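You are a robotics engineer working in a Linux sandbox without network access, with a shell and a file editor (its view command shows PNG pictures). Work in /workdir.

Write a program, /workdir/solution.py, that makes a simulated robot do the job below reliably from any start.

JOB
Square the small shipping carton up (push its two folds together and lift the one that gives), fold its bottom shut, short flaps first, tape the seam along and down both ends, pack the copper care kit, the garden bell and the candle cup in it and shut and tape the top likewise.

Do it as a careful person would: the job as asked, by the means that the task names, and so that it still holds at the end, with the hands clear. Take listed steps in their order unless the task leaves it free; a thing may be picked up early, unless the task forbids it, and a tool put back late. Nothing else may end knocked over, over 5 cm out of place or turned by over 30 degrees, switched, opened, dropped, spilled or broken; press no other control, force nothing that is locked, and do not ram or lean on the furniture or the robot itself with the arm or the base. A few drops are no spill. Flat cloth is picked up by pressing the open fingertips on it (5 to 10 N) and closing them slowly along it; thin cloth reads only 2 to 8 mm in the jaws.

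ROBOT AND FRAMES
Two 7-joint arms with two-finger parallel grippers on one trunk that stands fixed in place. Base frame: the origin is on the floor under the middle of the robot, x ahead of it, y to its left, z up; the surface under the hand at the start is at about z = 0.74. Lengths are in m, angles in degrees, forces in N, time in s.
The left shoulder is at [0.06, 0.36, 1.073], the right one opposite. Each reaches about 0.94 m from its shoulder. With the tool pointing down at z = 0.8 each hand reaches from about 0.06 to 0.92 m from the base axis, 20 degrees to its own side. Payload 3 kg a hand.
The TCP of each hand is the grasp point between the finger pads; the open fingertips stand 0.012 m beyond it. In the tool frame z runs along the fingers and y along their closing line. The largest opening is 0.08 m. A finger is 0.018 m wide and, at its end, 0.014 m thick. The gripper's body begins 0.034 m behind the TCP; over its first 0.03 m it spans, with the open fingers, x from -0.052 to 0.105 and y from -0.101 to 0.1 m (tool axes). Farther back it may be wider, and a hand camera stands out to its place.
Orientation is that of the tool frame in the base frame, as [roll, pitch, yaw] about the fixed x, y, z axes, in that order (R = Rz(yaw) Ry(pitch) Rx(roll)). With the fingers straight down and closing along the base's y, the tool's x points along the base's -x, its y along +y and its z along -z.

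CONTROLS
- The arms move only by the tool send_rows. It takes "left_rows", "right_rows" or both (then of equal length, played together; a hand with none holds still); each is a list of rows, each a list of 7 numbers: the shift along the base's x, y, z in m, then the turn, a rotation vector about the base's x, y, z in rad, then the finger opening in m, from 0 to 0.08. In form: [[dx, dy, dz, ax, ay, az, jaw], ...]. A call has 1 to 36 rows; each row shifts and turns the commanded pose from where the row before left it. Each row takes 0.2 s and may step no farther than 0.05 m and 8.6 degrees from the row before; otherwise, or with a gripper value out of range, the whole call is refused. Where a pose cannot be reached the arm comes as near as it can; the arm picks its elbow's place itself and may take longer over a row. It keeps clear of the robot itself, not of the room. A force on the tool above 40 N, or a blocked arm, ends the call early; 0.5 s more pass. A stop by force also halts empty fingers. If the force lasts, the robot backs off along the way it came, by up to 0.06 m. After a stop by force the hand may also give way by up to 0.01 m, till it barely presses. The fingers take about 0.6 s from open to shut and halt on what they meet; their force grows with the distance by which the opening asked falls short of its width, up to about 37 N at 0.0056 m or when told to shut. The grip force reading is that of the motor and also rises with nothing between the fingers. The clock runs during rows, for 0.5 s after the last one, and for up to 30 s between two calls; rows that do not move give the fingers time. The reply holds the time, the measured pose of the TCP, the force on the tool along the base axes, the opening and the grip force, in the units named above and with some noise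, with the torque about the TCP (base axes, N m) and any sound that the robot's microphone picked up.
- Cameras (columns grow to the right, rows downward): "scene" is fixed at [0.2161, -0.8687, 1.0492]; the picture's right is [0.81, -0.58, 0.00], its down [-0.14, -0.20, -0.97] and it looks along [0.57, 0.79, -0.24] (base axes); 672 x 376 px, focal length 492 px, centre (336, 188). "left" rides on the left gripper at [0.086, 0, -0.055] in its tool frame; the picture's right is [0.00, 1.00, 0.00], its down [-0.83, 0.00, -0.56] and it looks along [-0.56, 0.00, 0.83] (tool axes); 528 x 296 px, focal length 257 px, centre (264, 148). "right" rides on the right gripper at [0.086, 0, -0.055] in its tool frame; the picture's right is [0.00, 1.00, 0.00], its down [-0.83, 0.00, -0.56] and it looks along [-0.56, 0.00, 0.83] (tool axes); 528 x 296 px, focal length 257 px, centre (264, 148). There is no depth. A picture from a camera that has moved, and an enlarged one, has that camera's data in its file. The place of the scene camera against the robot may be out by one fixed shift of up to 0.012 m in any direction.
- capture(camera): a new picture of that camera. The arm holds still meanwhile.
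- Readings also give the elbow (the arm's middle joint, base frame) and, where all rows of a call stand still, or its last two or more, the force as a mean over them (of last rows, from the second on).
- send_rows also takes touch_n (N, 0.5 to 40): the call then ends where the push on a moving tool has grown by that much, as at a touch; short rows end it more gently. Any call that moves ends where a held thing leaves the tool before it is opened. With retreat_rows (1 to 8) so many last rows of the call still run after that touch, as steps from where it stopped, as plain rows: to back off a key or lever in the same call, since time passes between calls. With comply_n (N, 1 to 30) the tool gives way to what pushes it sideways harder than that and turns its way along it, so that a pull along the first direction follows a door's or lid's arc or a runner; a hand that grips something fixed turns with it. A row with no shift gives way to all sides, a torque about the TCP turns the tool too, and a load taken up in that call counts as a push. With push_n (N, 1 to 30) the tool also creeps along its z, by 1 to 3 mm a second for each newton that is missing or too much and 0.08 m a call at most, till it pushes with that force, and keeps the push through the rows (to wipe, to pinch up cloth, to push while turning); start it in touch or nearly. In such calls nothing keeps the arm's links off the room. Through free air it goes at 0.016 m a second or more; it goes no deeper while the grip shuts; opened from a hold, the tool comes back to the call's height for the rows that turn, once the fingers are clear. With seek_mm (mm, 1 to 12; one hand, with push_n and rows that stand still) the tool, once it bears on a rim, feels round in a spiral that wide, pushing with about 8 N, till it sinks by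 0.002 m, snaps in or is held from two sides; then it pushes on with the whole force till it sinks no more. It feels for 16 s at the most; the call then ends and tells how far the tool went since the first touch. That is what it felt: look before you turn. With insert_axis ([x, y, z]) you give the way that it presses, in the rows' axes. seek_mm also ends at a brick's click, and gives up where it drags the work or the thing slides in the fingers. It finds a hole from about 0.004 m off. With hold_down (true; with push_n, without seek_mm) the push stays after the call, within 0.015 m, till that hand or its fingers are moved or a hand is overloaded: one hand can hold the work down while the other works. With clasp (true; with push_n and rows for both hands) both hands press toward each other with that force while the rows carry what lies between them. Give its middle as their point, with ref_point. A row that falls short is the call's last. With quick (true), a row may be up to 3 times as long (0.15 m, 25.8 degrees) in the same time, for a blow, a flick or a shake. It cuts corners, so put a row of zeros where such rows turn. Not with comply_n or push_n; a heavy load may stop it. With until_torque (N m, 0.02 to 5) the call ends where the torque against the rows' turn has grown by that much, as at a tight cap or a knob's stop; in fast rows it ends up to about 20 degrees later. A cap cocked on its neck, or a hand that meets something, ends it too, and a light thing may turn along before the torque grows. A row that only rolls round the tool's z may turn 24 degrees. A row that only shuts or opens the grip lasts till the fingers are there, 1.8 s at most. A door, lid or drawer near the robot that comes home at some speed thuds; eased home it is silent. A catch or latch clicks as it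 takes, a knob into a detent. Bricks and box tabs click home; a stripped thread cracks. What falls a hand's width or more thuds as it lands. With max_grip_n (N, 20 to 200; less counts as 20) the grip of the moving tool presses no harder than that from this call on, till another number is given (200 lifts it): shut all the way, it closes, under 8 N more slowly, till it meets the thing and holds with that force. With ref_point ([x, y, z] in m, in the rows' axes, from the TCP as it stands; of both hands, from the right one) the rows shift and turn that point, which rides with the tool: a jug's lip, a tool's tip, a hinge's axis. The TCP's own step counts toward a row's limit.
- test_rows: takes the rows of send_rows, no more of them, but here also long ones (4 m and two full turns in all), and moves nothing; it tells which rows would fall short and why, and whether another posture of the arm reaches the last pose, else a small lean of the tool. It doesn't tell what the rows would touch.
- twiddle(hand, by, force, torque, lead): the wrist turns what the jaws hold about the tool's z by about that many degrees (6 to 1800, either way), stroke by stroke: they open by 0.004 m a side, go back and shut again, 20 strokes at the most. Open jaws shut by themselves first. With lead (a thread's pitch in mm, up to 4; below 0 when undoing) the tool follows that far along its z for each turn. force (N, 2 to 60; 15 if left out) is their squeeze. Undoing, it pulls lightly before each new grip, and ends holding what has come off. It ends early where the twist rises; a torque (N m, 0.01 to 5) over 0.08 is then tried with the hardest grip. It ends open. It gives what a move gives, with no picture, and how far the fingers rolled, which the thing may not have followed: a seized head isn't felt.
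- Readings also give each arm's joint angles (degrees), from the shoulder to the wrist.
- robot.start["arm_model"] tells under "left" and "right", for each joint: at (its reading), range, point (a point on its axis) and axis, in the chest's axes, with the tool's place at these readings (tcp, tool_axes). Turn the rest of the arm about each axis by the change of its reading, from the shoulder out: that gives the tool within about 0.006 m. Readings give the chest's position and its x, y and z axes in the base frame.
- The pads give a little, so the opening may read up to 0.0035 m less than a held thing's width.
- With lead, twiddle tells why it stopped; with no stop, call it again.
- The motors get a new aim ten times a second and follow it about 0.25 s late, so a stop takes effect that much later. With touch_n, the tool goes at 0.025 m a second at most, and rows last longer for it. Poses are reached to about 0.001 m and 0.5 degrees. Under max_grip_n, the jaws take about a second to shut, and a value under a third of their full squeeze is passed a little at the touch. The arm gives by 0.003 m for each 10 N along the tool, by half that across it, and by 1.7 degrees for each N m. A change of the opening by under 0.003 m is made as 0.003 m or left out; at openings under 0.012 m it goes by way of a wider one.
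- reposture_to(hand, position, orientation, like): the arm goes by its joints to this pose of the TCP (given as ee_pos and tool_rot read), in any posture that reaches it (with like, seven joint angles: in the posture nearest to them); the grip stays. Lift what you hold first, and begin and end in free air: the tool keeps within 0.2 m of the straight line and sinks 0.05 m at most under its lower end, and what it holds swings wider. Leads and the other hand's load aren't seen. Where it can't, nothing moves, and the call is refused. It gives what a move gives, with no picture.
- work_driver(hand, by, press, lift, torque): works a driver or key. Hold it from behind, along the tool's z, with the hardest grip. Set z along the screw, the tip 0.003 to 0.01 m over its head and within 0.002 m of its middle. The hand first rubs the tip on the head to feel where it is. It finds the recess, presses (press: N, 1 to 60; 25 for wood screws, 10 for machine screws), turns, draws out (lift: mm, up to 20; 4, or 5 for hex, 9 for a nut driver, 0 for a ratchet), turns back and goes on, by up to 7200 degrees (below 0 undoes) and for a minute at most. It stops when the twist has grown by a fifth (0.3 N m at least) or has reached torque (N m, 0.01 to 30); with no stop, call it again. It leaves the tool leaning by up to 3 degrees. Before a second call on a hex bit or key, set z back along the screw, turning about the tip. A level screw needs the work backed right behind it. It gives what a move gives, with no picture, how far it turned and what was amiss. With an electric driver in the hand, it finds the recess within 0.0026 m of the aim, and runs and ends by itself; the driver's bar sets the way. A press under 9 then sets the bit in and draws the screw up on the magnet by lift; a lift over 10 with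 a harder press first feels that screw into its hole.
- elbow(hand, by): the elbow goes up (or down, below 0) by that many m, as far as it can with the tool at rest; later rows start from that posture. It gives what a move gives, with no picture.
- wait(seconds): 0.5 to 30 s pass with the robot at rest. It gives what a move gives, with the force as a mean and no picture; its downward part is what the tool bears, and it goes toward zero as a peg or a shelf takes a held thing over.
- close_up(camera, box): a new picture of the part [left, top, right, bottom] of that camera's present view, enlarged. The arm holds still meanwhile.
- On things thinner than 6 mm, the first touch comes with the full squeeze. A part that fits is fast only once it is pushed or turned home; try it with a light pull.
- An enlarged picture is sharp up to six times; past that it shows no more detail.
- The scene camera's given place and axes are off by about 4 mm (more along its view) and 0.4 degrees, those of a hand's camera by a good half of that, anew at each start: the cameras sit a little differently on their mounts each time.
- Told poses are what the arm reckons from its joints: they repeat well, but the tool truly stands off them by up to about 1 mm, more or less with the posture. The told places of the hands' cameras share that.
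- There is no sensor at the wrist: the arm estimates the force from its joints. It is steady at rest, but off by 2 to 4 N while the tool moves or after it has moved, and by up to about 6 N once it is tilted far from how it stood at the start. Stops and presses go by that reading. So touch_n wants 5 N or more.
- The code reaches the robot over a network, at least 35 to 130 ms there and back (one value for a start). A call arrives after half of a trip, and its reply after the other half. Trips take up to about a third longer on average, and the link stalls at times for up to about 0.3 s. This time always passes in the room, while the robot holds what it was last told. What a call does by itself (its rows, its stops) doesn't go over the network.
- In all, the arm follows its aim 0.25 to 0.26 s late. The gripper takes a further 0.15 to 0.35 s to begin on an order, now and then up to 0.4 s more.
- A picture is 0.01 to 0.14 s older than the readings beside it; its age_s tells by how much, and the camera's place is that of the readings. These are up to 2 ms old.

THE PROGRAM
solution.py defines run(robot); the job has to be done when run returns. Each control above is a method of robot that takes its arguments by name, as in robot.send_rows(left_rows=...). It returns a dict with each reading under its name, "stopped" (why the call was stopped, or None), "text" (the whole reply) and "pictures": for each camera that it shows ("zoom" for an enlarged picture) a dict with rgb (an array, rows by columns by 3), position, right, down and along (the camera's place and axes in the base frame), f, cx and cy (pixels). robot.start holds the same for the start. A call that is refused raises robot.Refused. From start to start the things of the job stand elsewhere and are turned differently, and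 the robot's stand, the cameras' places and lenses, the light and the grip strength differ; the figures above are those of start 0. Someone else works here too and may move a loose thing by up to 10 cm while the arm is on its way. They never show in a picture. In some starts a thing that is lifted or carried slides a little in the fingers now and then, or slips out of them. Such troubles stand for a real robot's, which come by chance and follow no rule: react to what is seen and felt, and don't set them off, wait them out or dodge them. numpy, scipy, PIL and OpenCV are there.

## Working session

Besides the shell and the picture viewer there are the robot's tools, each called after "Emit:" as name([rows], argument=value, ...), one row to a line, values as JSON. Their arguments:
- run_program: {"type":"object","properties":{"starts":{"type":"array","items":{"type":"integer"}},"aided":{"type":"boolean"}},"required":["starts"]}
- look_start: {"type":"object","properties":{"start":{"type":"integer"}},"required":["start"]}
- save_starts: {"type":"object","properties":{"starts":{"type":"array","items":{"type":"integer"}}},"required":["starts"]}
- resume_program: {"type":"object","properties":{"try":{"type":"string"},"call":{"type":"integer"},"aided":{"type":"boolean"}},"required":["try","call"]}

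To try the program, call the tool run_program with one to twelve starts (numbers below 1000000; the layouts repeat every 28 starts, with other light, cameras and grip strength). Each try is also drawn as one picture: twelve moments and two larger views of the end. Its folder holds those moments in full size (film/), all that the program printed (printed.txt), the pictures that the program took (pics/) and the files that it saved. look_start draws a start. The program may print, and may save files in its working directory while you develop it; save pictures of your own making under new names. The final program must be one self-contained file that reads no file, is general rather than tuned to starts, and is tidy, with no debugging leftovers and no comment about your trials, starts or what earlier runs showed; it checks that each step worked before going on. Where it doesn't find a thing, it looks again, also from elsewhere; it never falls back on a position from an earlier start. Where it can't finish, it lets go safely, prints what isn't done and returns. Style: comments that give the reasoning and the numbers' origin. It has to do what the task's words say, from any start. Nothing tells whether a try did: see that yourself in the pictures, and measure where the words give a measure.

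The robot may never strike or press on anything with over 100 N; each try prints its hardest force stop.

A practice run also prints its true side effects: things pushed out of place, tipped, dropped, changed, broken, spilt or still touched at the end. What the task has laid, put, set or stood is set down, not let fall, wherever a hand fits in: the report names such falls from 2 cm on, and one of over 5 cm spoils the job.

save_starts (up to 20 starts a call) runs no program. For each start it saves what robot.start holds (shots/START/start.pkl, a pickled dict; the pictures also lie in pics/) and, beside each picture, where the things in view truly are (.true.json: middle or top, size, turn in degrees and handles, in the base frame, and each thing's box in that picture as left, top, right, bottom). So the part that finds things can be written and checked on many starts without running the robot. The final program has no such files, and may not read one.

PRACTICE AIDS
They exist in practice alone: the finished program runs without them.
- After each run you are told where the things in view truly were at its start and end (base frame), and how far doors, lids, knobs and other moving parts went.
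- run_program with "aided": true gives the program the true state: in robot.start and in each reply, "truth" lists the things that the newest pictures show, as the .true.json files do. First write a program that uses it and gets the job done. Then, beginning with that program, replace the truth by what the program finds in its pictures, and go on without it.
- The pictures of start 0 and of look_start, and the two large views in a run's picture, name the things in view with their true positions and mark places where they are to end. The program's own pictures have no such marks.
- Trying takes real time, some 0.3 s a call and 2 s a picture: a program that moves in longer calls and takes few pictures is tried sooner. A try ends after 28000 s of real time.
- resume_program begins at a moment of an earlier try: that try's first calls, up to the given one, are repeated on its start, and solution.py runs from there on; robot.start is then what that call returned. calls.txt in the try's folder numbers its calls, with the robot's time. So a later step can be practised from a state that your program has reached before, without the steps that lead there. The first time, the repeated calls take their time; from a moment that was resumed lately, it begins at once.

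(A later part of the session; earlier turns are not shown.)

```bash
cd /workdir && sed -n 150,358p src/d_2_eyes.py; cat vis/q_gun.py; cat ex/t16.py
```

```text
        standing = guess.stance != "lying"
        x = np.r_[guess.centre[:2], guess.yaw, guess.shear, guess.flaps]
        x = climb(score, x, (0.04, 0.04, 16, 4 if standing else 24, 0, 0, 0, 0))
        for index in range(4, 8) if standing else ():
            angles = x[index], *range(-90, 100, 10)
            x = max((np.where(np.arange(8) == index, angle, x) for angle in angles), key=score)
        x = climb(score, x, (0.008, 0.008, 4, 4, 0, 0, 0, 0))
        spread = [0.01, 0.01, 4, 4] + [12 if standing else 2] * 4
        x, met = fit(views, lambda x: {"brown": box(x).shape()}, x, spread)
        return box(x), met

    @staticmethod
    def has_moved(views, box):
        """Whether a place 2 cm or more away explains the pictures clearly better."""
        views = [view for view in views if view.faces(box.shape())]

        def score(x):
            return overlap(views, moved(box, x).shape(), "brown")

        here = np.r_[box.centre[:2], box.yaw]
        best = climb(score, here, (0.04, 0.04, 0))
        return np.linalg.norm(best - here) > 0.02 and score(best) - score(here) > 0.05 * abs(score(best))

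    @staticmethod
    def short_flap_angles(views, box):
        """Folded short flaps lie inside the box's outline. Their free edges are sought
        as the step from their lit top to the dark inside."""
        angles = np.arange(66.0, 125)
        found = []
        for end in (1, -1):
            slanted = box.across * cos(box.shear) + box.along * sin(box.shear)
            inward = -end * np.cross(slanted, EZ)
            hinge = box.point(end * HALF_LONG, 0, -BOARD) + np.linspace(-0.06, 0.06, 25)[:, None] * slanted
            directions = (sin(angles)[:, None] * inward + cos(angles)[:, None] * EZ)[:, None]
            steps, counts = 0, 0
            for view in views:
                # The long flap and wall on the camera's side hide a part.
                side = np.sign((view.position - box.centre) @ box.across)
                wall = block((-HALF_LONG, side * HALF_SHORT, -WALL), (HALF_LONG, side * HALF_SHORT, 0))
                clear = view.free * (1 - view.draw([box.shape()[2 if side > 0 else 3],
                                                    np.array([box.point(*corner) for corner in wall])]))
                on, off = (view.project(hinge + (FLAP + beyond) * directions) for beyond in (-0.003, 0.003))
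                seen = sample(clear, on) * sample(clear, off)
                darkening = np.clip(sample(view.light, on) - sample(view.light, off), -0.5, 1)
                steps += (seen * darkening).sum(axis=1)
                counts += seen.sum(axis=1)
            response = steps / np.maximum(counts, 8)
            strong = np.maximum(response - 0.75 * response.max(), 0)
            found.append(float(strong @ angles / strong.sum()) if response.max() > 0.15 else 0.0)
        return found

    @staticmethod
    def is_taped(view, box, end):
        """Whether there is tape on both sides of the seam for 30 mm down the far (1) or the
        near (-1) wall. From the near end the whole top is checked too."""
        def covered(line):
            def warmth(across):
                return sample(view.warm, view.project(np.array([[box.point(x, across, z) for x, z in line]])))

            # Seen at a slant the glossy tape pales, but it stays 0.28 warmer than the board.
            board = np.median([warmth(-0.05), warmth(0.05)])
            return all(np.mean(warmth(across) > board + 0.13) > 0.8 for across in (-0.008, 0.008))

        return (covered([(end * (HALF_LONG + BOARD / 2), up) for up in np.arange(-0.03, -0.007, 0.002)]) and
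                (end > 0 or covered([(along, BOARD) for along in np.arange(-0.105, 0.106, 0.005)])))

    # ----- goods -----------------------------------------------------------------------
    @staticmethod
    def is_in_box(name, view, box):
        """From above, each good shows a few hundred pixels of its colour in the opening."""
        colour = {"kit": "blue", "bell": "copper", "cup": "green"}[name]
        opening = view.draw([np.array([box.point(x, y, 0) for x in (-0.105, 0.105) for y in (-0.07, 0.07)])])
        lit = cv2.blur(view.mask(colour) * (view.light > -2.2), (3, 3)) > 0.7
        return (opening * view.free * lit).sum() > 60

    @staticmethod
    def lies_there(view, good):
        """A close look is good to 5 mm. Shifted along its length, the kit would still
        cover much of its old place, so a better place is sought as well."""
        colour, here = GOOD_COLOUR[good.name], np.r_[good.centre[:2], good.yaw]
        best = climb(lambda x: overlap([view], moved(good, x).shape(), colour), here, (0.016, 0.016, 0))
        return view.share(good.shape(), colour) > 0.5 and np.linalg.norm(best - here) < 0.012

    def find_good(self, name, views, box, was_tipped=None):
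        """On the table, beside the carton. It is taken to stand or lie as it did, unless
        another way fits clearly better."""
        for view in views:
            view.ignore(box.shape())
        chart = colour_map(views, GOOD_COLOUR[name], 0.02)
        patch, surroundings = (cv2.filter2D(chart, -1, disc(radius)) for radius in (0.024, 0.06))
        places = peaks(1.6 * patch - 2 * surroundings, 4)
        best, top = None, 0.5
        for tipped in sorted([None, *TIPPING[name]], key=lambda way: way != was_tipped):
            yaws = range(0, 360, 60) if tipped else (0, 60, 120) if name == "kit" else (0,)
            needed = top if tipped == was_tipped else top + 0.2 if best else 0.6
            for start in [Good(name, place, yaw, tipped) for place in places for yaw in yaws]:
                good, rating = self.rate_good(views, start)
                if rating > max(top, needed):
                    best, top = good, rating
            if top > 0.75:
                break
        self.met = top  # DEV
        if best is None:
            raise Trouble(f"the {name} is not in sight")
        return best

    @staticmethod
    def rate_good(views, start):
        colour = GOOD_COLOUR[start.name]
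        turn = 0 if start.round else 16
        x = climb(lambda x: overlap(views, scaled(start, x), colour),
                  (*start.centre[:2], start.yaw, 1), (0.008, 0.008, turn, 0))
        x, met = fit(views, lambda x: {colour: scaled(start, x)}, x, (0.01, 0.01, max(turn, 0.001), 0.012))
        good = moved(start, x)
        # Seen from above, bell and cup are both copper discs; the cup's wall adds green.
        areas = [view.draw(good.shape()) * view.free for view in views]
        green = sum((area * view.green).sum() for area, view in zip(areas, views)) / max(np.sum(areas), 1)
        if good.name != "kit" and (green > 0.015) != (good.name == "cup"):
            return good, 0.0
        return good, met * min(1.0, max(view.share(good.shape(), colour) for view in views) / 0.7)

    # ----- tape gun --------------------------------------------------------------------
    def find_gun(self, views):
        """The gun as it lies on its side plate, found by its red hub; or else as it may have
        come to rest after a fall, found by its red handle."""
        for place in peaks(cv2.filter2D(colour_map(views, "red", 0.055), -1, disc(0.035)), 2):
            gun, met = self.fit_gun(views, place)
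            self.met = met  # DEV
            if met > 0.5:
                return gun
        fallen = [self.fit_fallen_gun(*views, place + height * EZ, tilt) for tilt, height in FALLEN
                  for place in peaks(cv2.filter2D(colour_map(views, "red", height), -1, disc(0.02)), 2)]
        self.more = [(round(a), round(b, 2)) for a, b, _ in fallen]  # DEV
        _, share, gun = max(fallen, key=lambda entry: entry[0], default=(0, 0, None))
        self.met = share  # DEV
        if share < 0.6:
            raise Trouble("the tape gun is not in sight")
        return gun

    @staticmethod
    def fit_gun(views, place):
        def gun(x):
            return Gun(vec(x[0], x[1], TABLE + GUN_HEIGHT) - rot(EZ, x[2]) @ ROLL_AT, rot(EZ, x[2]))

        def shapes(x):
            handle, hub, roll = (gun(x).place(part) for part in (HANDLE, HUB, ROLL))
            return {"red": [handle, hub], "red or orange": [handle, roll]}

        def score(x):
            return overlap(views, shapes(x)["red"], "red")

        x = max((vec(*place[:2], yaw) for yaw in range(-180, 180, 6)), key=score)
        x, met = fit(views, shapes, climb(score, x, (0.008, 0.008, 4)), (0.01, 0.01, 5))
        return gun(x), met

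    @staticmethod
    def fit_fallen_gun(view, place, tilt):
        """Returns a score, how much of the red or the orange parts (the lesser) is seen in
        its colour, and the gun. From its own side, the plate hides half of the roll."""
        def gun(x):
            return Gun(vec(x[0], x[1], place[2]), rot(EZ, x[2]) @ tilt)

        def areas(x):
            p, R = gun(x)
            side = np.sign((view.position - p) @ R[:, 2])
            red, orange, plate = (view.draw([gun(x).place(part) for part in parts]) for parts in
                                  ([HANDLE, HUB * (1, 1, side)], [ROLL, ROLLER], [PLATE] if side < 0 else []))
            return {"red": red * (1 - plate), "orange": orange * (1 - red) * (1 - plate)}.items()

        def score(x):
            return sum((area * view.free * (2 * view.mask(colour) - 1)).sum() for colour, area in areas(x))

        x = max((vec(*place[:2], yaw) for yaw in range(-180, 180, 10)), key=score)
        x = climb(score, x, (0.016, 0.016, 8))
        share = min((area * view.mask(colour)).sum() / max(area.sum(), 1) for colour, area in areas(x))
        return score(x), share, gun(x)

    def find_slide(self):
        """How the gun sits off GUN_GRIP: (x, z, turn about y) in its own frame, the
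        ways in which it can slide between the jaws. The right camera sees its handle from
        30 mm away and a bit of the roll."""
        view, = self.shoot("right")
        tool = self.arms.pose("right")

        def shapes(x):
            # From so near, the rest of the mount's error shows; x[3:] takes it up.
            R = tool.R @ GUN_GRIP.R.T
            turned = R @ rot(EZ, x[4]) @ rot(EY, x[2])
            gun = Gun(tool.p + R @ vec(x[0], x[3], x[1]) - turned @ GUN_GRIP.p, turned)
            # The camera shows nothing that is nearer than NEAREST, so the handle is cut there.
            handle, forward = gun.place(HANDLE), turned[:, 0]
            missing = np.maximum(NEAREST - view.in_camera(handle)[:, 2], 0)
            handle += np.outer(missing / (forward @ view.axes[2]), forward)
            return {"red": [handle], "red or orange": [handle, gun.place(ROLL)]}

        def score(x):
            return overlap([view], shapes(x)["red"], "red")

        x = max((vec(0, 0, turn, 0, 0) for turn in range(-14, 12)), key=score)
        x = climb(score, x, (0, 0.002, 2, 0.002, 0))
        for _ in range(3):
            x, met = fit([view], shapes, x, (0.005, 0.003, 5, 0.002, 2))
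        self.met = met  # DEV
        # Held too far back, the handle would look the same, but the roll would be missing.
        handle, roll = shapes(x)["red or orange"]
        view.ignore([handle])
        if met < 0.18 or view.share([roll], "red or orange") < 0.15:
            raise Trouble("the gun does not sit in the fingers as it should")
        return x[:3]
exec(open('vis/lib.py').read())
E=Eyes(None,None); ims=[];lab=[]
def white_for(run):
    start=run.split('_')[1]
    for d in [f'runs/{run}']+sorted(glob.glob(f'runs/*_{start}')):
        fs=sorted(glob.glob(d+'/pics/00*_right.png'))
        if len(fs)>1: return white_of(loadpic(fs[1]))
    return white_of(loadpic(sorted(glob.glob(f'runs/{run}/pics/*_right.png'))[0]))
for arg in sys.argv[1:]:
    run,ns=arg.split(':'); run=os.path.basename(glob.glob(f'runs/{run}*')[0]); white=white_for(run)
    fs=sorted(glob.glob(f'runs/{run}/pics/*_right.png'))
    for f in (fs[int(ns):] if ns[0]=='-' else [f'runs/{run}/pics/{n}_right.png' for n in ns.split(',')]):
        v,p=blind_view(f,white); t=time.time(); E.more=None
        try:
            g=E.find_gun([v]); print(run,f[-13:-10],fm(g.p,3),round(g.yaw),fm(g.R[2],2),E.more,round(time.time()-t,1))
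            im=v.picture['rgb'].copy()
            for part in (HANDLE,ROLL,ROLLER,PLATE): cv2.polylines(im,[cv2.convexHull(v.project(g.place(part)).astype(np.int32))],True,(0,255,255),1)
            ims.append(im)
        except Trouble as e: print(run,f[-13:-10],e,E.more); ims.append(v.picture['rgb'])
        lab.append(run[:3]+' '+f[-13:-10])
sheet(ims,cols=4,labels=lab,scale=0.7)
def experiment(job, spy):
    A = job.arms; spy.step = '6 tape'
    def look():
        job.rise_and_fly(right=LOOKOUTS['right'][0]); job.eyes.shoot('right')
        t = spy.truth['red tape gun']; print({q: t[q] for q in ('centre', 'yaw', 'tilt', 'handles')})
        for k in (1, 2, 3): job.rise_and_fly(right=LOOKOUTS['right'][k]); job.eyes.shoot('right')
        d = vec(*t['centre']) - vec(*t['handles'][0])
        return Gun(vec(*t['handles'][0]), rot(EZ, t['yaw']))
    for k in range(DEV.get('flips', 2)):
        gun = look()
        print(job.flip_gun(gun)); spy.capture(camera='scene')
        job.rest('right')
    look()
```

```bash
cd /workdir && sed -n 58,75p src/e_1b_roller.py; cat src/d_1_views.py; cat ex/t12.py ex/t13.py ex/t14.py; cat tools/ed.py
```

```text
def gun_draggings(gun, box):
    """Ways to press on the hub of a lying gun and so drag it into the clearing, for when
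    its handle is out of reach. Going 4 mm too deep gives about 12 N."""
    foot, top = at_height(gun.place(ROLL_AT), TABLE), GUN_HEIGHT + HUB[0, 2]
    if not gun.lies_flat or np.linalg.norm(foot - CLEARING) < 0.03:
        return []
    stations = (foot, 0.12), (foot, 0.015), (foot, -0.004), (CLEARING, -0.004), (CLEARING, 0.12)
    return [[tip_pose(p + (top + up) * EZ, grasp.R, 0.01, TIP_FAR_SIDE) for p, up in stations]
            for grasp, _, _ in grasps("right", Obstacle(foot, 0, None, True), 0, top, (0, 20, 40), [box])]


class Roller:
    """Moves the gun in the right hand by its roller. A place is (along, up, nose): the
    roller's axle over the seam, in the box's directions and from the top of the shut
    flaps, with the gun pointing down but its nose `nose` degrees ahead of its handle."""

    def __init__(self, arms, eyes, box):


# ---------------------------------------------------------------------------------------
# Pictures, and fitting a known shape to them
# ---------------------------------------------------------------------------------------
def ramp(x, low, high):
    return np.clip((x - low) / (high - low), 0, 1)


# Colours by two ratios that shade does not change: warm = log(R/B), green = log(G/sqrt(RB)),
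# both 0 on the table. Measured (warm, green): floor and tissue box (0.15, 0), board
# (0.5 to 0.9, 0.05), copper (0.7, -0.05), tape (1.1, 0.2), the gun's red (1, -0.5), the
# kit's blue (-0.8, 0) and the cup's green (-0.1, 0.3). The limits lie between these.
COLOURS = {
    "brown": lambda warm, green: ramp(warm, 0.15, 0.4) * ramp(green, -0.3, -0.15),
    "copper": lambda warm, green: ramp(warm, 0.4, 0.6) * ramp(green, 0.05, 0.0),
    "orange": lambda warm, green: ramp(warm, 0.6, 0.9) * ramp(green, 0.02, 0.12),
    "red": lambda warm, green: ramp(warm, 0.1, 0.3) * ramp(green, -0.1, -0.25),
    "red or orange": lambda warm, green: ramp(warm, 0.25, 0.6),
    "blue": lambda warm, green: ramp(warm, -0.2, -0.45),
    "green": lambda warm, green: ramp(warm, 0.45, 0.25) * ramp(green, 0.06, 0.16),
    "green or brown": lambda warm, green: np.maximum(ramp(warm, 0.15, 0.4), ramp(green, 0.06, 0.16)),
}


def sample(image, pixels):
    """Interpolated values at an array of (column, row); 0 outside the picture."""
    pixels = np.clip(pixels, -9, 9999).astype(np.float32)
    return cv2.remap(image, pixels[..., 0], pixels[..., 1], cv2.INTER_LINEAR)


class View:
    """A hand camera's picture. A shape is a list of convex parts, each an array of points."""

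    def __init__(self, hand, picture, pose, white, mount):
        self.hand, self.picture, self.mount = hand, picture, mount
        self.position = vec(*picture["position"])
        self.axes = np.array([picture[axis] for axis in ("right", "down", "along")], float)
        # The added 4 keeps the grain of black pixels from passing for colour.
        self.rgb = ((picture["rgb"] + 4.0) / white).astype(np.float32)
        red, green, blue = cv2.split(np.log(cv2.GaussianBlur(self.rgb, (0, 0), 0.7)))
        self.warm, self.green, self.light = red - blue, green - (red + blue) / 2, green
        self.masks = {}
        finger = np.vstack([block((-0.012, -0.002, -0.03), (0.012, 0.016, 0.014)),
                            block((-0.014, 0.004, -0.03), (0.014, 0.03, -0.015))]) + pose.jaw / 2 * EY
        self.free = 1 - self.draw([pose.p + finger * (1, side, 1) @ pose.R.T for side in (1, -1)])

    def mask(self, colour):
        if colour not in self.masks:
            mask = self.masks[colour] = COLOURS[colour](self.warm, self.green).astype(np.float32)
            if colour == "blue":       # fill in the kit's white lettering
                solid = np.uint8(mask > 0.9)
                for patch in cv2.findContours(solid, cv2.RETR_EXTERNAL, cv2.CHAIN_APPROX_SIMPLE)[0]:
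                    cv2.fillConvexPoly(mask, cv2.convexHull(patch), 1)
        return self.masks[colour]

    def in_camera(self, points, mount=None):
        """`mount` is how the camera sits off its told place: a turn and a shift."""
        mount = self.mount if mount is None else mount
        return ((points - self.position) @ self.axes.T - mount[3:]) @ matrix(mount[:3])

    def project(self, points, mount=None):
        local = self.in_camera(points, mount)
        flat = local[..., :2] / np.maximum(local[..., 2:], 0.003)
        # Pixel (0, 0) covers the picture's coordinates from 0 to 1.
        return self.picture["f"] * flat + (self.picture["cx"] - 0.5, self.picture["cy"] - 0.5)

    def faces(self, shape):
        return all(self.in_camera(part)[:, 2].min() > 0.003 for part in shape)

    def draw(self, shape):
        canvas = np.zeros(self.rgb.shape[:2], np.float32)
        for part in shape:
            corners = np.round(self.project(part) * 16).astype(np.int32)
            cv2.fillConvexPoly(canvas, cv2.convexHull(corners), 1, shift=4)
        return canvas

    def ignore(self, shape):
        self.free *= 1 - self.draw(shape)

    def share(self, shape, colour):
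        """How much of what is in sight of a shape has this colour."""
        area = self.draw(shape) * self.free
        return float((area * self.mask(colour)).sum() / max(area.sum(), 1))

    def from_above(self, image, xs, ys, z):
        """The image as it falls on a level plane: a row for each x, a column for each y."""
        return sample(image, self.project(np.stack(np.meshgrid(xs, ys, z, indexing="ij"), -1)[:, :, 0]))

    def outline(self, shape):
        """Spots 3 pixels apart round the shape's outline, as far as it is in sight: the
        two points that each lies between, how far between, its pixel and its normal."""
        pixels = self.project(np.vstack(shape))
        ends, first = [], 0
        for part in shape:
            hull = cv2.convexHull(pixels[first:first + len(part)].astype(np.float32), returnPoints=False)
            ends.append(first + np.column_stack([hull, np.roll(hull, -1)]))
            first += len(part)
        ends = np.vstack(ends)
        sides = pixels[ends[:, 1]] - pixels[ends[:, 0]]
        reached = np.cumsum(np.linalg.norm(sides, axis=1) + 1e-9)
        way = np.arange(0, reached[-1], max(3.0, reached[-1] / 30000))     # OpenCV's limit
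        side = np.searchsorted(reached, way)
        length = np.diff(reached, prepend=0)[side]
        between = (1 - (reached[side] - way) / length)[:, None]
        spots = pixels[ends[side, 0]] + between * sides[side]
        normals = sides[side, ::-1] * (1, -1) / length[:, None]
        drawn = self.draw(shape)
        inner, outer = (spots - 2.5 * normals)[None], (spots + 2.5 * normals)[None]
        keep = ((sample(drawn * self.free, inner) > 0.9) & (sample((1 - drawn) * self.free, outer) > 0.9))[0]
        return ends[side][keep], between[keep], spots[keep], normals[keep]

    def edges(self, spots, normals, colour, reach):
        """How far along each normal the colour ends, in pixels; NaN where it does not."""
        steps = np.arange(-reach - 3, reach + 3.1, 0.5)
        pixels = spots[:, None] + steps[:, None] * normals[:, None]
        kernel = np.r_[0, np.ones(5), 0, -np.ones(5), 0].astype(np.float32)[None] / 5
        drop = cv2.filter2D(sample(self.mask(colour), pixels), -1, kernel)[:, 6:-6]
        best = np.argmax(drop - 0.2 * np.abs(steps[6:-6]) / reach, axis=1)
        rows = np.arange(len(spots))[:, None]
        window = rows, best[:, None] + np.arange(13)
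        # To a fraction of a pixel: each colour across the edge is a blend of those on
        # its two sides, and the inner one's parts add up to the edge's place.
        colours = sample(self.rgb, pixels)[window]
        inner, outer = colours[:, :2].mean(axis=1)[:, None], colours[:, -2:].mean(axis=1)[:, None]
        plane = np.cross(inner, outer)
        of_inner = np.maximum((np.cross(colours, outer) * plane).sum(axis=2), 0)
        of_outer = np.maximum((np.cross(inner, colours) * plane).sum(axis=2), 0)
        blend = (of_inner / (of_inner + of_outer + 1e-12))[:, 2:-2]
        found = (drop[rows[:, 0], best] > 0.4) & (sample(self.free, pixels)[window].min(axis=1) > 0.9)
        return np.where(found, steps[best + 6] + 0.5 * (blend.sum(axis=1) - 4.5), np.nan)


def overlap(views, shape, colour):
    """Pixels of the shape that have the colour, less those that have not."""
    return sum(float((view.draw(shape) * view.free * (2 * view.mask(colour) - 1)).sum()) for view in views)


def climb(score, start, strides):
    """Raise a score by steps along one parameter at a time, halving them four times."""
    best, top = vec(*start), score(start)
    for scale in (1, 0.5, 0.25, 0.125, 0.0625):
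        for _ in range(8):
            before = top
            for step in np.diag(strides)[np.nonzero(strides)] * scale:
                for trial in (best + step, best - step):
                    value = score(trial)
                    if value > top:
                        best, top = trial, value
                        break
            if top == before:
                break
    return best


def fit(views, shapes, start, spread, mounts=None):
    """Move the outlines of shapes(parameters), a dict by colour, onto the pictures' edges.
    `spread` is how far each parameter may be expected to be off its start. With
    mounts(parameters), a dict by hand, the cameras' mounts are fitted too.
    Returns the parameters and the share of the outline that has met an edge."""
    start, spread = vec(*start), vec(*spread)

    def mount(view, x):
        return mounts(x)[view.hand] if mounts else view.mount

    def misses(x):
        points = {colour: np.vstack(shape) for colour, shape in shapes(x).items()}
        parts = []
        for view, colour, ends, between, goals, normals in matches:
            a, b = view.project(points[colour], mount(view, x))[ends.T]
            parts.append(((a + between * (b - a) - goals) * normals).sum(axis=1))
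        return np.concatenate(parts)

    x = start
    for reach in (9, 5, 3, 2):
        matches, total = [], 0
        for view in views:
            view.mount = mount(view, x)
            for colour, shape in shapes(x).items():
                ends, between, spots, normals = view.outline(shape)
                if len(spots) and view.faces(shape):
                    total += len(spots)
                    offsets = view.edges(spots, normals, colour, reach)
                    goals, found = spots + offsets[:, None] * normals, np.isfinite(offsets)
                    matches.append((view, colour, ends[found], between[found], goals[found], normals[found]))
        if total < 12:
            return x, 0.0
        for _ in range(3):
            miss = misses(x)
            slope = np.column_stack([(misses(x + step) - miss) * 1000 for step in np.diag(spread) / 1000])
            # Edges of other things count the less the farther off they are. Neighbouring
            # spots err alike, so each is only trusted to about 2 pixels.
            weighted = slope.T / (1 + (miss / (0.35 * reach)) ** 2) / 2 ** 2
            x = x - spread * np.linalg.solve(weighted @ slope + np.eye(len(x)),
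                                             weighted @ miss + (x - start) / spread)
    return x, float((np.abs(misses(x)) < 1.5).sum() / total)
def experiment(job, spy):
    A = job.arms; spy.step = '6 tape'
    for k in DEV['ks']:
        DEV['drop'] = {'gun': [k]}; spy.carried['right'] = 0
        try:
            job.take_gun(); Roller(A, job.eyes, job.box).come_beside(); job.put_gun_back()
        except Trouble as e: log('TROUBLE', e)
        z = A.pose('right').p
        job.held.clear(); job.back_off('right'); A.wait(1)
        job.rise_and_fly(right=LOOKOUTS['right'][0]); job.eyes.shoot('right')
        t = spy.truth['red tape gun']; print(k, z, {q: t[q] for q in ('yaw', 'tilt', 'handles')})
        DEV['drop'] = {}
        try:
            job.tidy_gun()
        except Trouble as e: print('  not recovered', e); break
def experiment(job, spy):
    spy.step = '6 tape'
    x, y, yaw = DEV['home']; job.gun_home = Gun(vec(x, y, TABLE + GUN_HEIGHT), rot(EZ, yaw))
    if job.box is None:
        job.box = Box(DEV.get('stance', 'inverted'), WORK, 0.0, 0.0, (95.0, 95.0, 60.0, 60.0)); job.left_edge = 0.4
        job.eyes.white = {h: vec(*w) for h, w in DEV['white'].items()}
    Job.recover(job); job.look_at_box()
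    print(DEV.get('tidy') or job.attempt('seal', job.seal), job.attempt('tidy', job.tidy_gun))
def experiment(job, spy):
    A = job.arms; spy.step = '6 tape'; job.hold_seam()
    for k in DEV['ks']:
        DEV['drop'] = {'gun': [k]}; spy.carried['right'] = 0
        try:
            job.take_gun(); r = Roller(A, job.eyes, job.box); r.come_beside(); r.roll((0.134, -0.051, 8), speed=0.1); r.leave(); job.put_gun_back(); continue
        except Trouble as e: log('TROUBLE', e)
        z = A.pose('right').p
        job.held.clear(); job.back_off('right'); A.wait(1)
        job.rise_and_fly(right=LOOKOUTS['right'][0]); job.eyes.shoot('right')
        t = spy.truth['red tape gun']; print(k, z, {q: t[q] for q in ('yaw', 'tilt', 'handles')})
        DEV['drop'] = {}
        try:
            job.tidy_gun()
        except Trouble as e: print('  not recovered', e); break
def sub(f,a,b):
    f='/workdir/src/'+f; s=open(f).read(); assert s.count(a)==1,(f,a,s.count(a)); open(f,'w').write(s.replace(a,b))
A,B,C,V,E,P,R,J='a_head.py b_arms.py c_things.py d_1_views.py d_2_eyes.py e_1_plan.py e_1b_roller.py e_2_job.py'.split()
```

```bash
cd /workdir && cat src/b_arms.py; cat src/dev.py; sed -n 1,81p src/a_head.py
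```

```text
# ---------------------------------------------------------------------------------------
# Arms
# ---------------------------------------------------------------------------------------
Pose = namedtuple("Pose", "p R jaw", defaults=(None, None))   # None: stays as it is
HANDS = ("left", "right")
SIDE = {"left": 1, "right": -1}
SHOULDER = {hand: vec(0.06, 0.36 * SIDE[hand], 1.073) for hand in HANDS}
OPEN = 0.08
CAMERA_AT = vec(0.086, 0, -0.055)          # hand camera, tool frame
CAMERA_ALONG = unit(vec(-0.56, 0, 0.83))
# Fingers are 18 mm wide and end 12 mm beyond the TCP, so these are the two edges of their
# ends. A tool that leans touches with one of them.
TIP_CAMERA_SIDE = vec(0.009, 0, 0.012)
TIP_FAR_SIDE = vec(-0.009, 0, 0.012)
TIP_MIDDLE = vec(0, 0, 0.012)
# The last joint spans 328 degrees. As a twist about the vertical from DOWN, the middle of
# that span is here; a hand must not be turned through the side opposite to it.
TWIST_MIDDLE = {"left": -60.0, "right": 60.0}


def tip_pose(point, R, jaw=None, tip=TIP_CAMERA_SIDE):
    """The pose that puts an edge of the fingertips at `point`."""
    return Pose(point - R @ tip, R, jaw)


def view_pose(target, turn, slant, distance):
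    """The pose from which the hand camera sees `target` in the middle of its picture,
    `slant` off the vertical, looking toward the azimuth `turn`."""
    R = rot(EZ, turn) @ rot(EY, 34.0 - slant) @ DOWN      # the camera is mounted at 34 degrees
    return Pose(target - R @ (CAMERA_ALONG * distance + CAMERA_AT), R, OPEN)


def swing_twist(hand, R):
    """Split a tool orientation into its lean (a rotation vector) and its twist."""
    axis = np.cross(-EZ, R[:, 2])
    size = np.linalg.norm(axis)
    swing = axis / max(size, 1e-9) * np.arctan2(size, -R[2, 2])
    twist = azimuth((matrix(swing).T @ R @ DOWN.T)[:, 0])
    return swing, TWIST_MIDDLE[hand] + wrap(twist - TWIST_MIDDLE[hand])


class Arms:
    """Turns absolute poses into the robot's relative rows, and failures into Trouble."""

    def __init__(self, robot):
        self.robot = robot
        self.reading = robot.start
        self.heard = ""
        self.aim = {}
        for hand in HANDS:
            self.aim[hand] = self.pose(hand)

    def pose(self, hand):
        angles = self.reading[hand + "_tool_rot"]
        return Pose(vec(*self.reading[hand + "_ee_pos"]),
                    Rotation.from_euler("xyz", angles, degrees=True).as_matrix(),
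                    self.gap(hand))

    def gap(self, hand):
        return min(max(self.reading[hand + "_finger_gap"], 0.0), OPEN)

    def force(self, hand):
        return vec(*self.reading[hand + "_ft_force"])

    def _aim_from_reading(self, hands):
        for hand in hands:
            self.aim[hand] = self.pose(hand)._replace(jaw=self.aim[hand].jaw)

    def _filled(self, pose, before):
        return Pose(*(old if new is None else new for new, old in zip(pose, before)))

    def move(self, speed=0.2, turn=35.0, touch=None, **ways):
        """Move in straight lines through `left=` and/or `right=`, each a Pose or a list
        of them (lists of equal length are played together). Speeds are in m/s and deg/s.
        With `touch` (N) the move ends at a contact; returns whether it did."""
        ways = {h: [way] if isinstance(way, Pose) else way for h, way in ways.items()}
        rows = {hand: [] for hand in ways}
        now = {hand: self.aim[hand] for hand in ways}
        for poses in zip(*ways.values()):
            goal = {h: self._filled(pose, now[h]) for h, pose in zip(ways, poses)}
            step = {h: np.r_[goal[h].p - now[h].p, rotvec(goal[h].R @ now[h].R.T)] for h in ways}
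            # A row lasts 0.2 s and may go 0.05 m and 8.6 degrees.
            count = max(max(np.linalg.norm(s[:3]) / min(0.2 * speed, 0.049),
                            np.degrees(np.linalg.norm(s[3:])) / min(0.2 * turn, 8.4))
                        for s in step.values())
            count = max(1, int(np.ceil(count - 1e-6)))
            for hand in ways:
                rows[hand] += [[*map(float, step[hand] / count), float(goal[hand].jaw)]] * count
            now = goal
        options = {} if touch is None else {"touch_n": touch}
        for first in range(0, len(next(iter(rows.values()))), 36):
            part = {hand: rows[hand][first:first + 36] for hand in ways}
            try:
                reply = self.robot.send_rows(**{h + "_rows": part[h] for h in ways}, **options)
            except self.robot.Refused as refusal:
                raise Trouble(f"a move was refused ({refusal})")
            self.reading = reply
            self.heard += "".join(line for line in reply["text"].splitlines() if "heard" in line)
            for hand in ways:
                p, R, jaw = self.aim[hand]
                for row in part[hand]:
                    p, R, jaw = p + row[:3], matrix(row[3:6]) @ R, row[6]
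                self.aim[hand] = Pose(p, R, jaw)
            if reply["stopped"] or "out of reach" in reply["text"]:
                self._aim_from_reading(ways)
                reason = reply["stopped"] or "a pose was out of reach"
                if touch is not None and "as was asked" in reason:
                    return True
                raise Trouble(reason)
        return False

    def _legs(self, ways):
        """Cut free-air moves into legs along which lean and twist change evenly and
        apart, so that the wrist takes the way round that its last joint allows."""
        ways = {h: [way] if isinstance(way, Pose) else way for h, way in ways.items()}
        legs = {hand: [] for hand in ways}
        now = {hand: self.aim[hand] for hand in ways}
        for poses in zip(*ways.values()):
            goal = {h: self._filled(pose, now[h]) for h, pose in zip(ways, poses)}
            ends = {h: (*swing_twist(h, now[h].R), *swing_twist(h, goal[h].R)) for h in ways}
            count = 1 + int(max(abs(e[3] - e[1]) for e in ends.values()) / 33)
            for hand, (swing0, twist0, swing1, twist1) in ends.items():
                for t in np.arange(1, count + 1) / count:
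                    lean = matrix(swing0 + t * (swing1 - swing0))
                    R = lean @ rot(EZ, twist0 + t * (twist1 - twist0)) @ DOWN
                    p = now[hand].p + t * (goal[hand].p - now[hand].p)
                    legs[hand].append(Pose(p, R, goal[hand].jaw))
            now = goal
        return legs

    def fly(self, speed=0.24, **ways):
        """Like move, but through free air. On arrival the aim is set to the measured
        pose, which clears any offset that earlier stops have left."""
        # Two rows at rest let the arm catch up with its aim before it is read.
        legs = {hand: way + way[-1:] * 2 for hand, way in self._legs(ways).items()}
        self.move(speed=speed, turn=42, **legs)
        self._aim_from_reading(ways)

    def can_fly(self, hand, way):
        rows, now = [], self.aim[hand]
        for pose in self._legs({hand: way})[hand]:
            rows.append([*map(float, np.r_[pose.p - now.p, rotvec(pose.R @ now.R.T)]), OPEN])
            now = pose
        try:
            return "every row is in reach" in self.robot.test_rows(**{hand + "_rows": rows})["text"]
        except self.robot.Refused:
            return False

    def shifted(self, hand, by, jaw=None):
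        return Pose(self.aim[hand].p + by, None, jaw)

    def grip(self, hand, jaw):
        """Open or shut the fingers and return their opening once they have come to rest."""
        self.move(**{hand: [Pose(None, None, jaw)] * 3})
        return self.gap(hand)

    def wait(self, seconds):
        self.reading = self.robot.wait(seconds=seconds)

    def take_posture(self, hand, pose, joints):
        """Go by the joints to a pose that they reach at about these angles."""
        if np.abs(vec(*self.reading[hand + "_joint angles"]) - joints).max() > 8:
            angles = Rotation.from_matrix(pose.R).as_euler("xyz", degrees=True)
            try:
                self.reading = self.robot.reposture_to(
                    hand=hand, position=pose.p.tolist(), orientation=angles.tolist(), like=list(joints))
            except self.robot.Refused:
                self.reading = self.robot.elbow(hand=hand, by=0.3)
            self._aim_from_reading([hand])

# ======================= development only =======================
import pickle, base64, traceback, sys
np.set_printoptions(precision=4, suppress=True, linewidth=200)
LOG = open('log.txt', 'w')
def log(*a): print(*a, file=LOG, flush=True)
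def fm(v, n=1): return '(' + ' '.join(f'{x:.{n}f}' for x in v) + ')'
class Spy:
    """counts calls, logs readings, keeps the truth"""
    def __init__(s, robot, n0):
        s.r = robot; s.start = robot.start; s.Refused = robot.Refused; s.n = n0; s.truth = {}; s.shots = []; s.step = ''; s.job = None; s.fresh = {}; s.carried = {}
    def __getattr__(s, name):
        f = getattr(s.r, name)
        def call(**kw):
            s.n += 1
            cut = False
            if name == 'send_rows' and DEV.get('drop') and s.job:
                for h in HANDS:
                    held = s.job.held.get(h)
                    if not held: s.carried[h] = 0
                    elif h + '_rows' in kw and ('transfer' not in str([f.name for f in traceback.extract_stack()])) and DEV['drop'].get(held[0]) and any(q in s.step for q in DEV.get('dropin', ('pack', 'tape', 'gun'))):
                        rows = kw[h + '_rows']; k = DEV['drop'][held[0]][0] - s.carried[h]; s.carried[h] += len(rows)
                        if k < len(rows):
                            log('!! inject', held[0], DEV['drop'][held[0]].pop(0)); cut = True
                            k = min(max(k, 0), 32)
                            kw = {h + '_rows': rows[:k] + [(rows[k + j][:6] if k + j < len(rows) else [0] * 6) + [s.job.arms.gap(h) + 0.008] for j in range(3)]}
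            r = f(**kw)
            if cut:
                s.n += 1; r = dict(s.r.send_rows(**{list(kw)[0]: [[0] * 7] * 4})); r['stopped'] = 'injected drop'
            fr = sys._getframe(1); who = []
            while fr:
                if (isinstance(fr.f_locals.get('self'), (Job, Roller)) or fr.f_code.co_name.startswith('tape_')) and fr.f_code.co_name not in ('roll', 'both', 'approach', 'rise_and_fly', 'search', 'confirm_box', 'find', 'attempt', '<lambda>'): who.append(f'{fr.f_code.co_name}:{fr.f_lineno}')
                fr = fr.f_back
            who = '<'.join(who[:2])
            for t in r.get('truth') or []:
                k = t['name'].replace('small shipping carton', 'c').strip(); s.truth[k] = t; s.fresh[k] = s.n
            if name in ('capture', 'close_up'):
                a = s.job.arms
                s.shots.append(dict(n=s.n, cam=kw['camera'], step=s.step, who=who, truth=r.get('truth'), poses={h: tuple(a.pose(h)) for h in HANDS}))
            elif 'left_ee_pos' in r:
                hs = [h for h in HANDS if h + '_rows' in kw or kw.get('hand') == h] or HANDS
                extra = [l for l in r['text'].split('\n') if not l.startswith(('left_', 'right_', 'chest', 'time', 'left joints', 'right joints', 'stops so far'))]
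                if name != 'test_rows':
                    log(f"{s.n} [{r['time']:.0f}] {who}", *[f"{h[0].upper()} p{fm(r[h+'_ee_pos'],3)} F{fm(r[h+'_ft_force'],0)} {'T'+fm(r[h+'_torque'],2)+' ' if DEV.get('T') else ''}g{r[h+'_finger_gap']*1000:.1f}{'/%.0f' % r[h+'_grip_force'] if DEV.get('T') else ''} q{fm(r[h+'_joint angles'],0)}" for h in hs], ' | '.join(extra)[:300])
            return r
        return call
NAMES = {'kit': 'copper care kit', 'bell': 'garden bell', 'cup': 'candle cup'}
def true_flat(T):
    t = T['c']; yaw = wrap(t['yaw'] + 180)
    return Box('lying', at_height(vec(*t['centre']) - 0.075 * heading(yaw), TABLE), yaw, FLAT_SHEAR)
def true_box(T, guess):
    F = vec(*T['c']['centre']); yaw = guess.yaw + wrap(T['c']['yaw'] - guess.yaw, 180)
    s = heading(yaw); n = EZ if guess.stance == 'lying' else heading(yaw + 90)
    toleft = -heading(T['c']['yaw'])
    W = {k: vec(*T[f'c {k} wall']['centre']) for k in ('left', 'right', 'back') if f'c {k} wall' in T}
    th = next((T[f'c {k} wall']['now'] if k != 'back' else 180 - T[f'c {k} wall']['now'] for k in W), 90.0)
    sg = np.sign(((next(iter(W.values())) if W else guess.centre + 0.07 * EZ) - F) @ n)
    lp = sg * n * sin(th) - toleft * cos(th)
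    cs = [F + HALF_SHORT * lp] + [w + {'left': -HALF_LONG * toleft, 'right': HALF_LONG * toleft, 'back': -HALF_SHORT * lp}[k] for k, w in W.items()]
    c = np.mean(cs, 0); shear = np.degrees(np.arcsin(sg * lp @ s))
    end = 'top' if guess.stance == 'upright' else 'bottom'
    names = ['left', 'right'][::int(np.sign(toleft @ s))] + ['back', 'front'][::int(sg)]
    return Box(guess.stance, at_height(c, TABLE), yaw, shear, tuple(T.get(f'c {w} {end} flap', {}).get('now', g) for w, g in zip(names, guess.flaps)))
def true_good(T, name):
    t = T[NAMES[name]]
    return Good(name, at_height(t['centre'], TABLE), t['yaw'] if name == 'kit' else 0.0)
def true_gun(T):
    t = T['red tape gun']; return Gun(vec(*t['handles'][0]), rot(EZ, t['yaw']))
def true_slide(job, T):
    t = T.get('red tape gun')
    if not t: return ''
    p, R, _ = job.arms.pose('right'); G = R @ GUN_GRIP.R.T; o = p - G @ GUN_GRIP.p
    H = G.T @ (vec(*t['handles'][0]) - o); C = G.T @ (vec(*t['centre']) - o)
    return ' true ' + fm((H[0] * 1000, (H[2] + (C[2] - H[2]) * 0.062 / (C[0] - H[0])) * 1000, np.degrees((H[2] - C[2]) / (C[0] - H[0]))))
def sbox(b): return f'{b.stance} {fm(b.centre[:2],4)} yaw {b.yaw:.1f} shear {b.shear:.1f} flaps {fm(b.flaps,0)}'
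class TruthEyes: pass
def watch(job, spy):
    """log each vision result beside the truth"""
    E = job.eyes
    def recent(): return {k: t for k, t in spy.truth.items() if spy.n - spy.fresh[k] < 3}
    def diff(a, b): return f'err {fm((a.centre - b.centre)[:2] * 1000)} {wrap(a.yaw - b.yaw, 180):.1f}'
    def show(name, r, a):
        T = recent(); met = f' met {getattr(E, "met", 0):.2f}'
        if name in ('find_flat', 'calibrate'): return sbox(r) + (' ' + diff(r, true_flat(T)) if 'c' in T else '') + (' mounts ' + ' '.join(fm(E.mount[h] * 1000) for h in HANDS) if name == 'calibrate' else '')
        if name == 'find_box':
            t = true_box(T, r) if 'c' in T else None
            return sbox(r) + met + (f' {diff(r, t)} true shear {t.shear:.1f} flaps {fm(t.flaps, 0)} tilt {T["c"]["tilt"]}' if t else '')
        if name == 'find_good': return f'{r.name} {fm(r.centre[:2], 4)} {r.yaw:.0f} {"TIPPED" * r.tipped}' + met + (f' {diff(r, true_good(T, r.name))} tilt {T[NAMES[r.name]]["tilt"]}' if NAMES[r.name] in T else '')
        if name == 'find_gun':
            t = true_gun(T) if 'red tape gun' in T else None
            return f'{fm(r.p[:2], 4)} {azimuth(r.R[:, 0]):.1f}' + met + (f' err {fm((r.place(GUN_GRIP.p) - t.place(GUN_GRIP.p)) * 1000)} {wrap(azimuth(r.R[:, 0]) - azimuth(t.R[:, 0])):.1f}' if t else '')
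        if name == 'find_slide': return fm(r * (1000, 1000, 1)) + met + true_slide(job, T)
        return str(r)
    def wrapped(name):
        f = getattr(E, name)
        def call(*a):
            try: r = f(*a)
            except Trouble as e: log('   >', name, 'TROUBLE', e, f'met {getattr(E, "met", 0):.2f}'); raise
            try: log('   >', name, show(name, r, a))
            except Exception as e: log('   >', name, r, repr(e))
            return r
        return call
    for name in ('find_left_edge', 'find_flat', 'calibrate', 'find_box', 'has_moved', 'short_flap_angles', 'is_taped', 'is_in_box', 'lies_there', 'find_good', 'find_gun', 'find_slide'): setattr(E, name, wrapped(name))
    if DEV.get('weak'):
        tg = job.take_gun
        def take_gun():
            spy.send_rows(right_rows=[[0, 0, 0, 0, 0, 0, job.arms.aim['right'].jaw]], max_grip_n=20 if spy.step.startswith('6') else 200); tg()
        job.take_gun = take_gun
    rec = job.recover
    def recover():
        log('!! recover', traceback.format_exc().strip().split('\n')[-1]); rec()
        if DEV.get('once'): raise RuntimeError('once')
    job.recover = recover
def plain(v):
    if hasattr(v, '_fields'): return ('NT', type(v).__name__, [plain(x) for x in v])
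    if isinstance(v, dict): return {k: plain(x) for k, x in v.items()}
    return v
def unplain(v):
    if isinstance(v, tuple) and len(v) == 3 and isinstance(v[0], str) and v[0] == 'NT': return globals()[v[1]](*[unplain(x) for x in v[2]])
    if isinstance(v, dict): return {k: unplain(x) for k, x in v.items()}
    return v
def run(robot):
    st = pickle.loads(base64.b64decode(DEV['state'])) if DEV.get('state') else None
    spy = Spy(robot, st['n'] if st else 0); job = spy.job = Job(spy); states = {}; watch(job, spy)
    if st:
        job.__dict__.update(unplain(st['job'])); job.left_edge = job.left_edge or job.table[1]; job.eyes.mount = st['mount']; job.eyes.white = st['white']
        for h in HANDS: job.arms.aim[h] = job.arms.aim[h]._replace(jaw=st['jaw'][h])
    try:
        if DEV.get('exp'):
            spy.n = DEV.get('n', spy.n); i = -1; experiment(job, spy)
        for i, (name, step) in enumerate(job.steps()):
            if DEV.get('exp') or st and i < st['i']: continue
            states[i] = dict(i=i, n=spy.n, mount=dict(job.eyes.mount), white=dict(job.eyes.white), jaw={h: job.arms.aim[h].jaw for h in HANDS}, job=plain({k: v for k, v in job.__dict__.items() if k not in ('arms', 'eyes', 'recover', 'take_gun', 'failures')}))
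            if i >= DEV.get('stop', 99): break
            spy.step = f'{i} {name}'; log(f'== {i} {name} (call {spy.n})')
            if not job.attempt(name, step): raise RuntimeError('gave up')
        print('ok', i, 'calls', spy.n)
    except Exception as e:
        print('FAILED', spy.step, 'call', spy.n, repr(e)[:150]); log(traceback.format_exc())
    pickle.dump(dict(states=states, shots=spy.shots, white=job.eyes.white, mount=job.eyes.mount), open('dev.pkl', 'wb'))
"""Set up a flat shipping carton, tape its bottom, pack three things, tape its top.

The work is done at one place in front of the robot that both arms reach well:
  1. the goods are parked to the left of that place and the flat carton is slid onto it,
  2. the carton is squared into a tube and stood on its top flaps,
  3. the bottom, now uppermost, is folded (short flaps first) and taped,
  4. the box is turned over and packed, and the top is folded and taped the same way.
Things are found by fitting their known shapes to the hand cameras' pictures. Every step
looks first and checks afterwards, and is repeated if the check fails.

Lengths are in m, angles in degrees, all in the robot's base frame unless said otherwise.
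"""
from collections import namedtuple
from itertools import islice

import cv2
import numpy as np
from scipy.spatial.transform import Rotation

# ---------------------------------------------------------------------------------------
# Geometry
# ---------------------------------------------------------------------------------------
EX, EY, EZ = np.eye(3)
DOWN = np.diag([-1.0, 1.0, -1.0])   # fingers down, closing along y, camera toward the robot
TABLE = 0.74                        # height of the table top


def vec(*values):
    return np.array(values, float)


def unit(v):
    return v / np.linalg.norm(v)


def sin(degrees):
    return np.sin(np.radians(degrees))


def cos(degrees):
    return np.cos(np.radians(degrees))


def wrap(angle, period=360.0):
    """The equivalent angle that is nearest to zero."""
    return (angle + period / 2) % period - period / 2


def heading(degrees):
    return vec(cos(degrees), sin(degrees), 0)


def azimuth(v):
    return np.degrees(np.arctan2(v[1], v[0]))


def at_height(p, z):
    return vec(p[0], p[1], z)


def rot(axis, degrees):
    return Rotation.from_rotvec(unit(axis) * np.radians(degrees)).as_matrix()


def rotvec(R):
    return Rotation.from_matrix(R).as_rotvec()


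def matrix(rotation_vector):
    return Rotation.from_rotvec(rotation_vector).as_matrix()


def leaning(toward, lean=0.0):
    """Tool axes with the camera on the side `toward` (an azimuth) and the fingers tilted
    from straight down by `lean` to that side, which lifts the camera."""
    return rot(EZ, toward) @ rot(EY, -lean) @ np.diag([1.0, -1.0, -1.0])


class Trouble(Exception):
    """A step did not go as planned. It may be tried again."""
```

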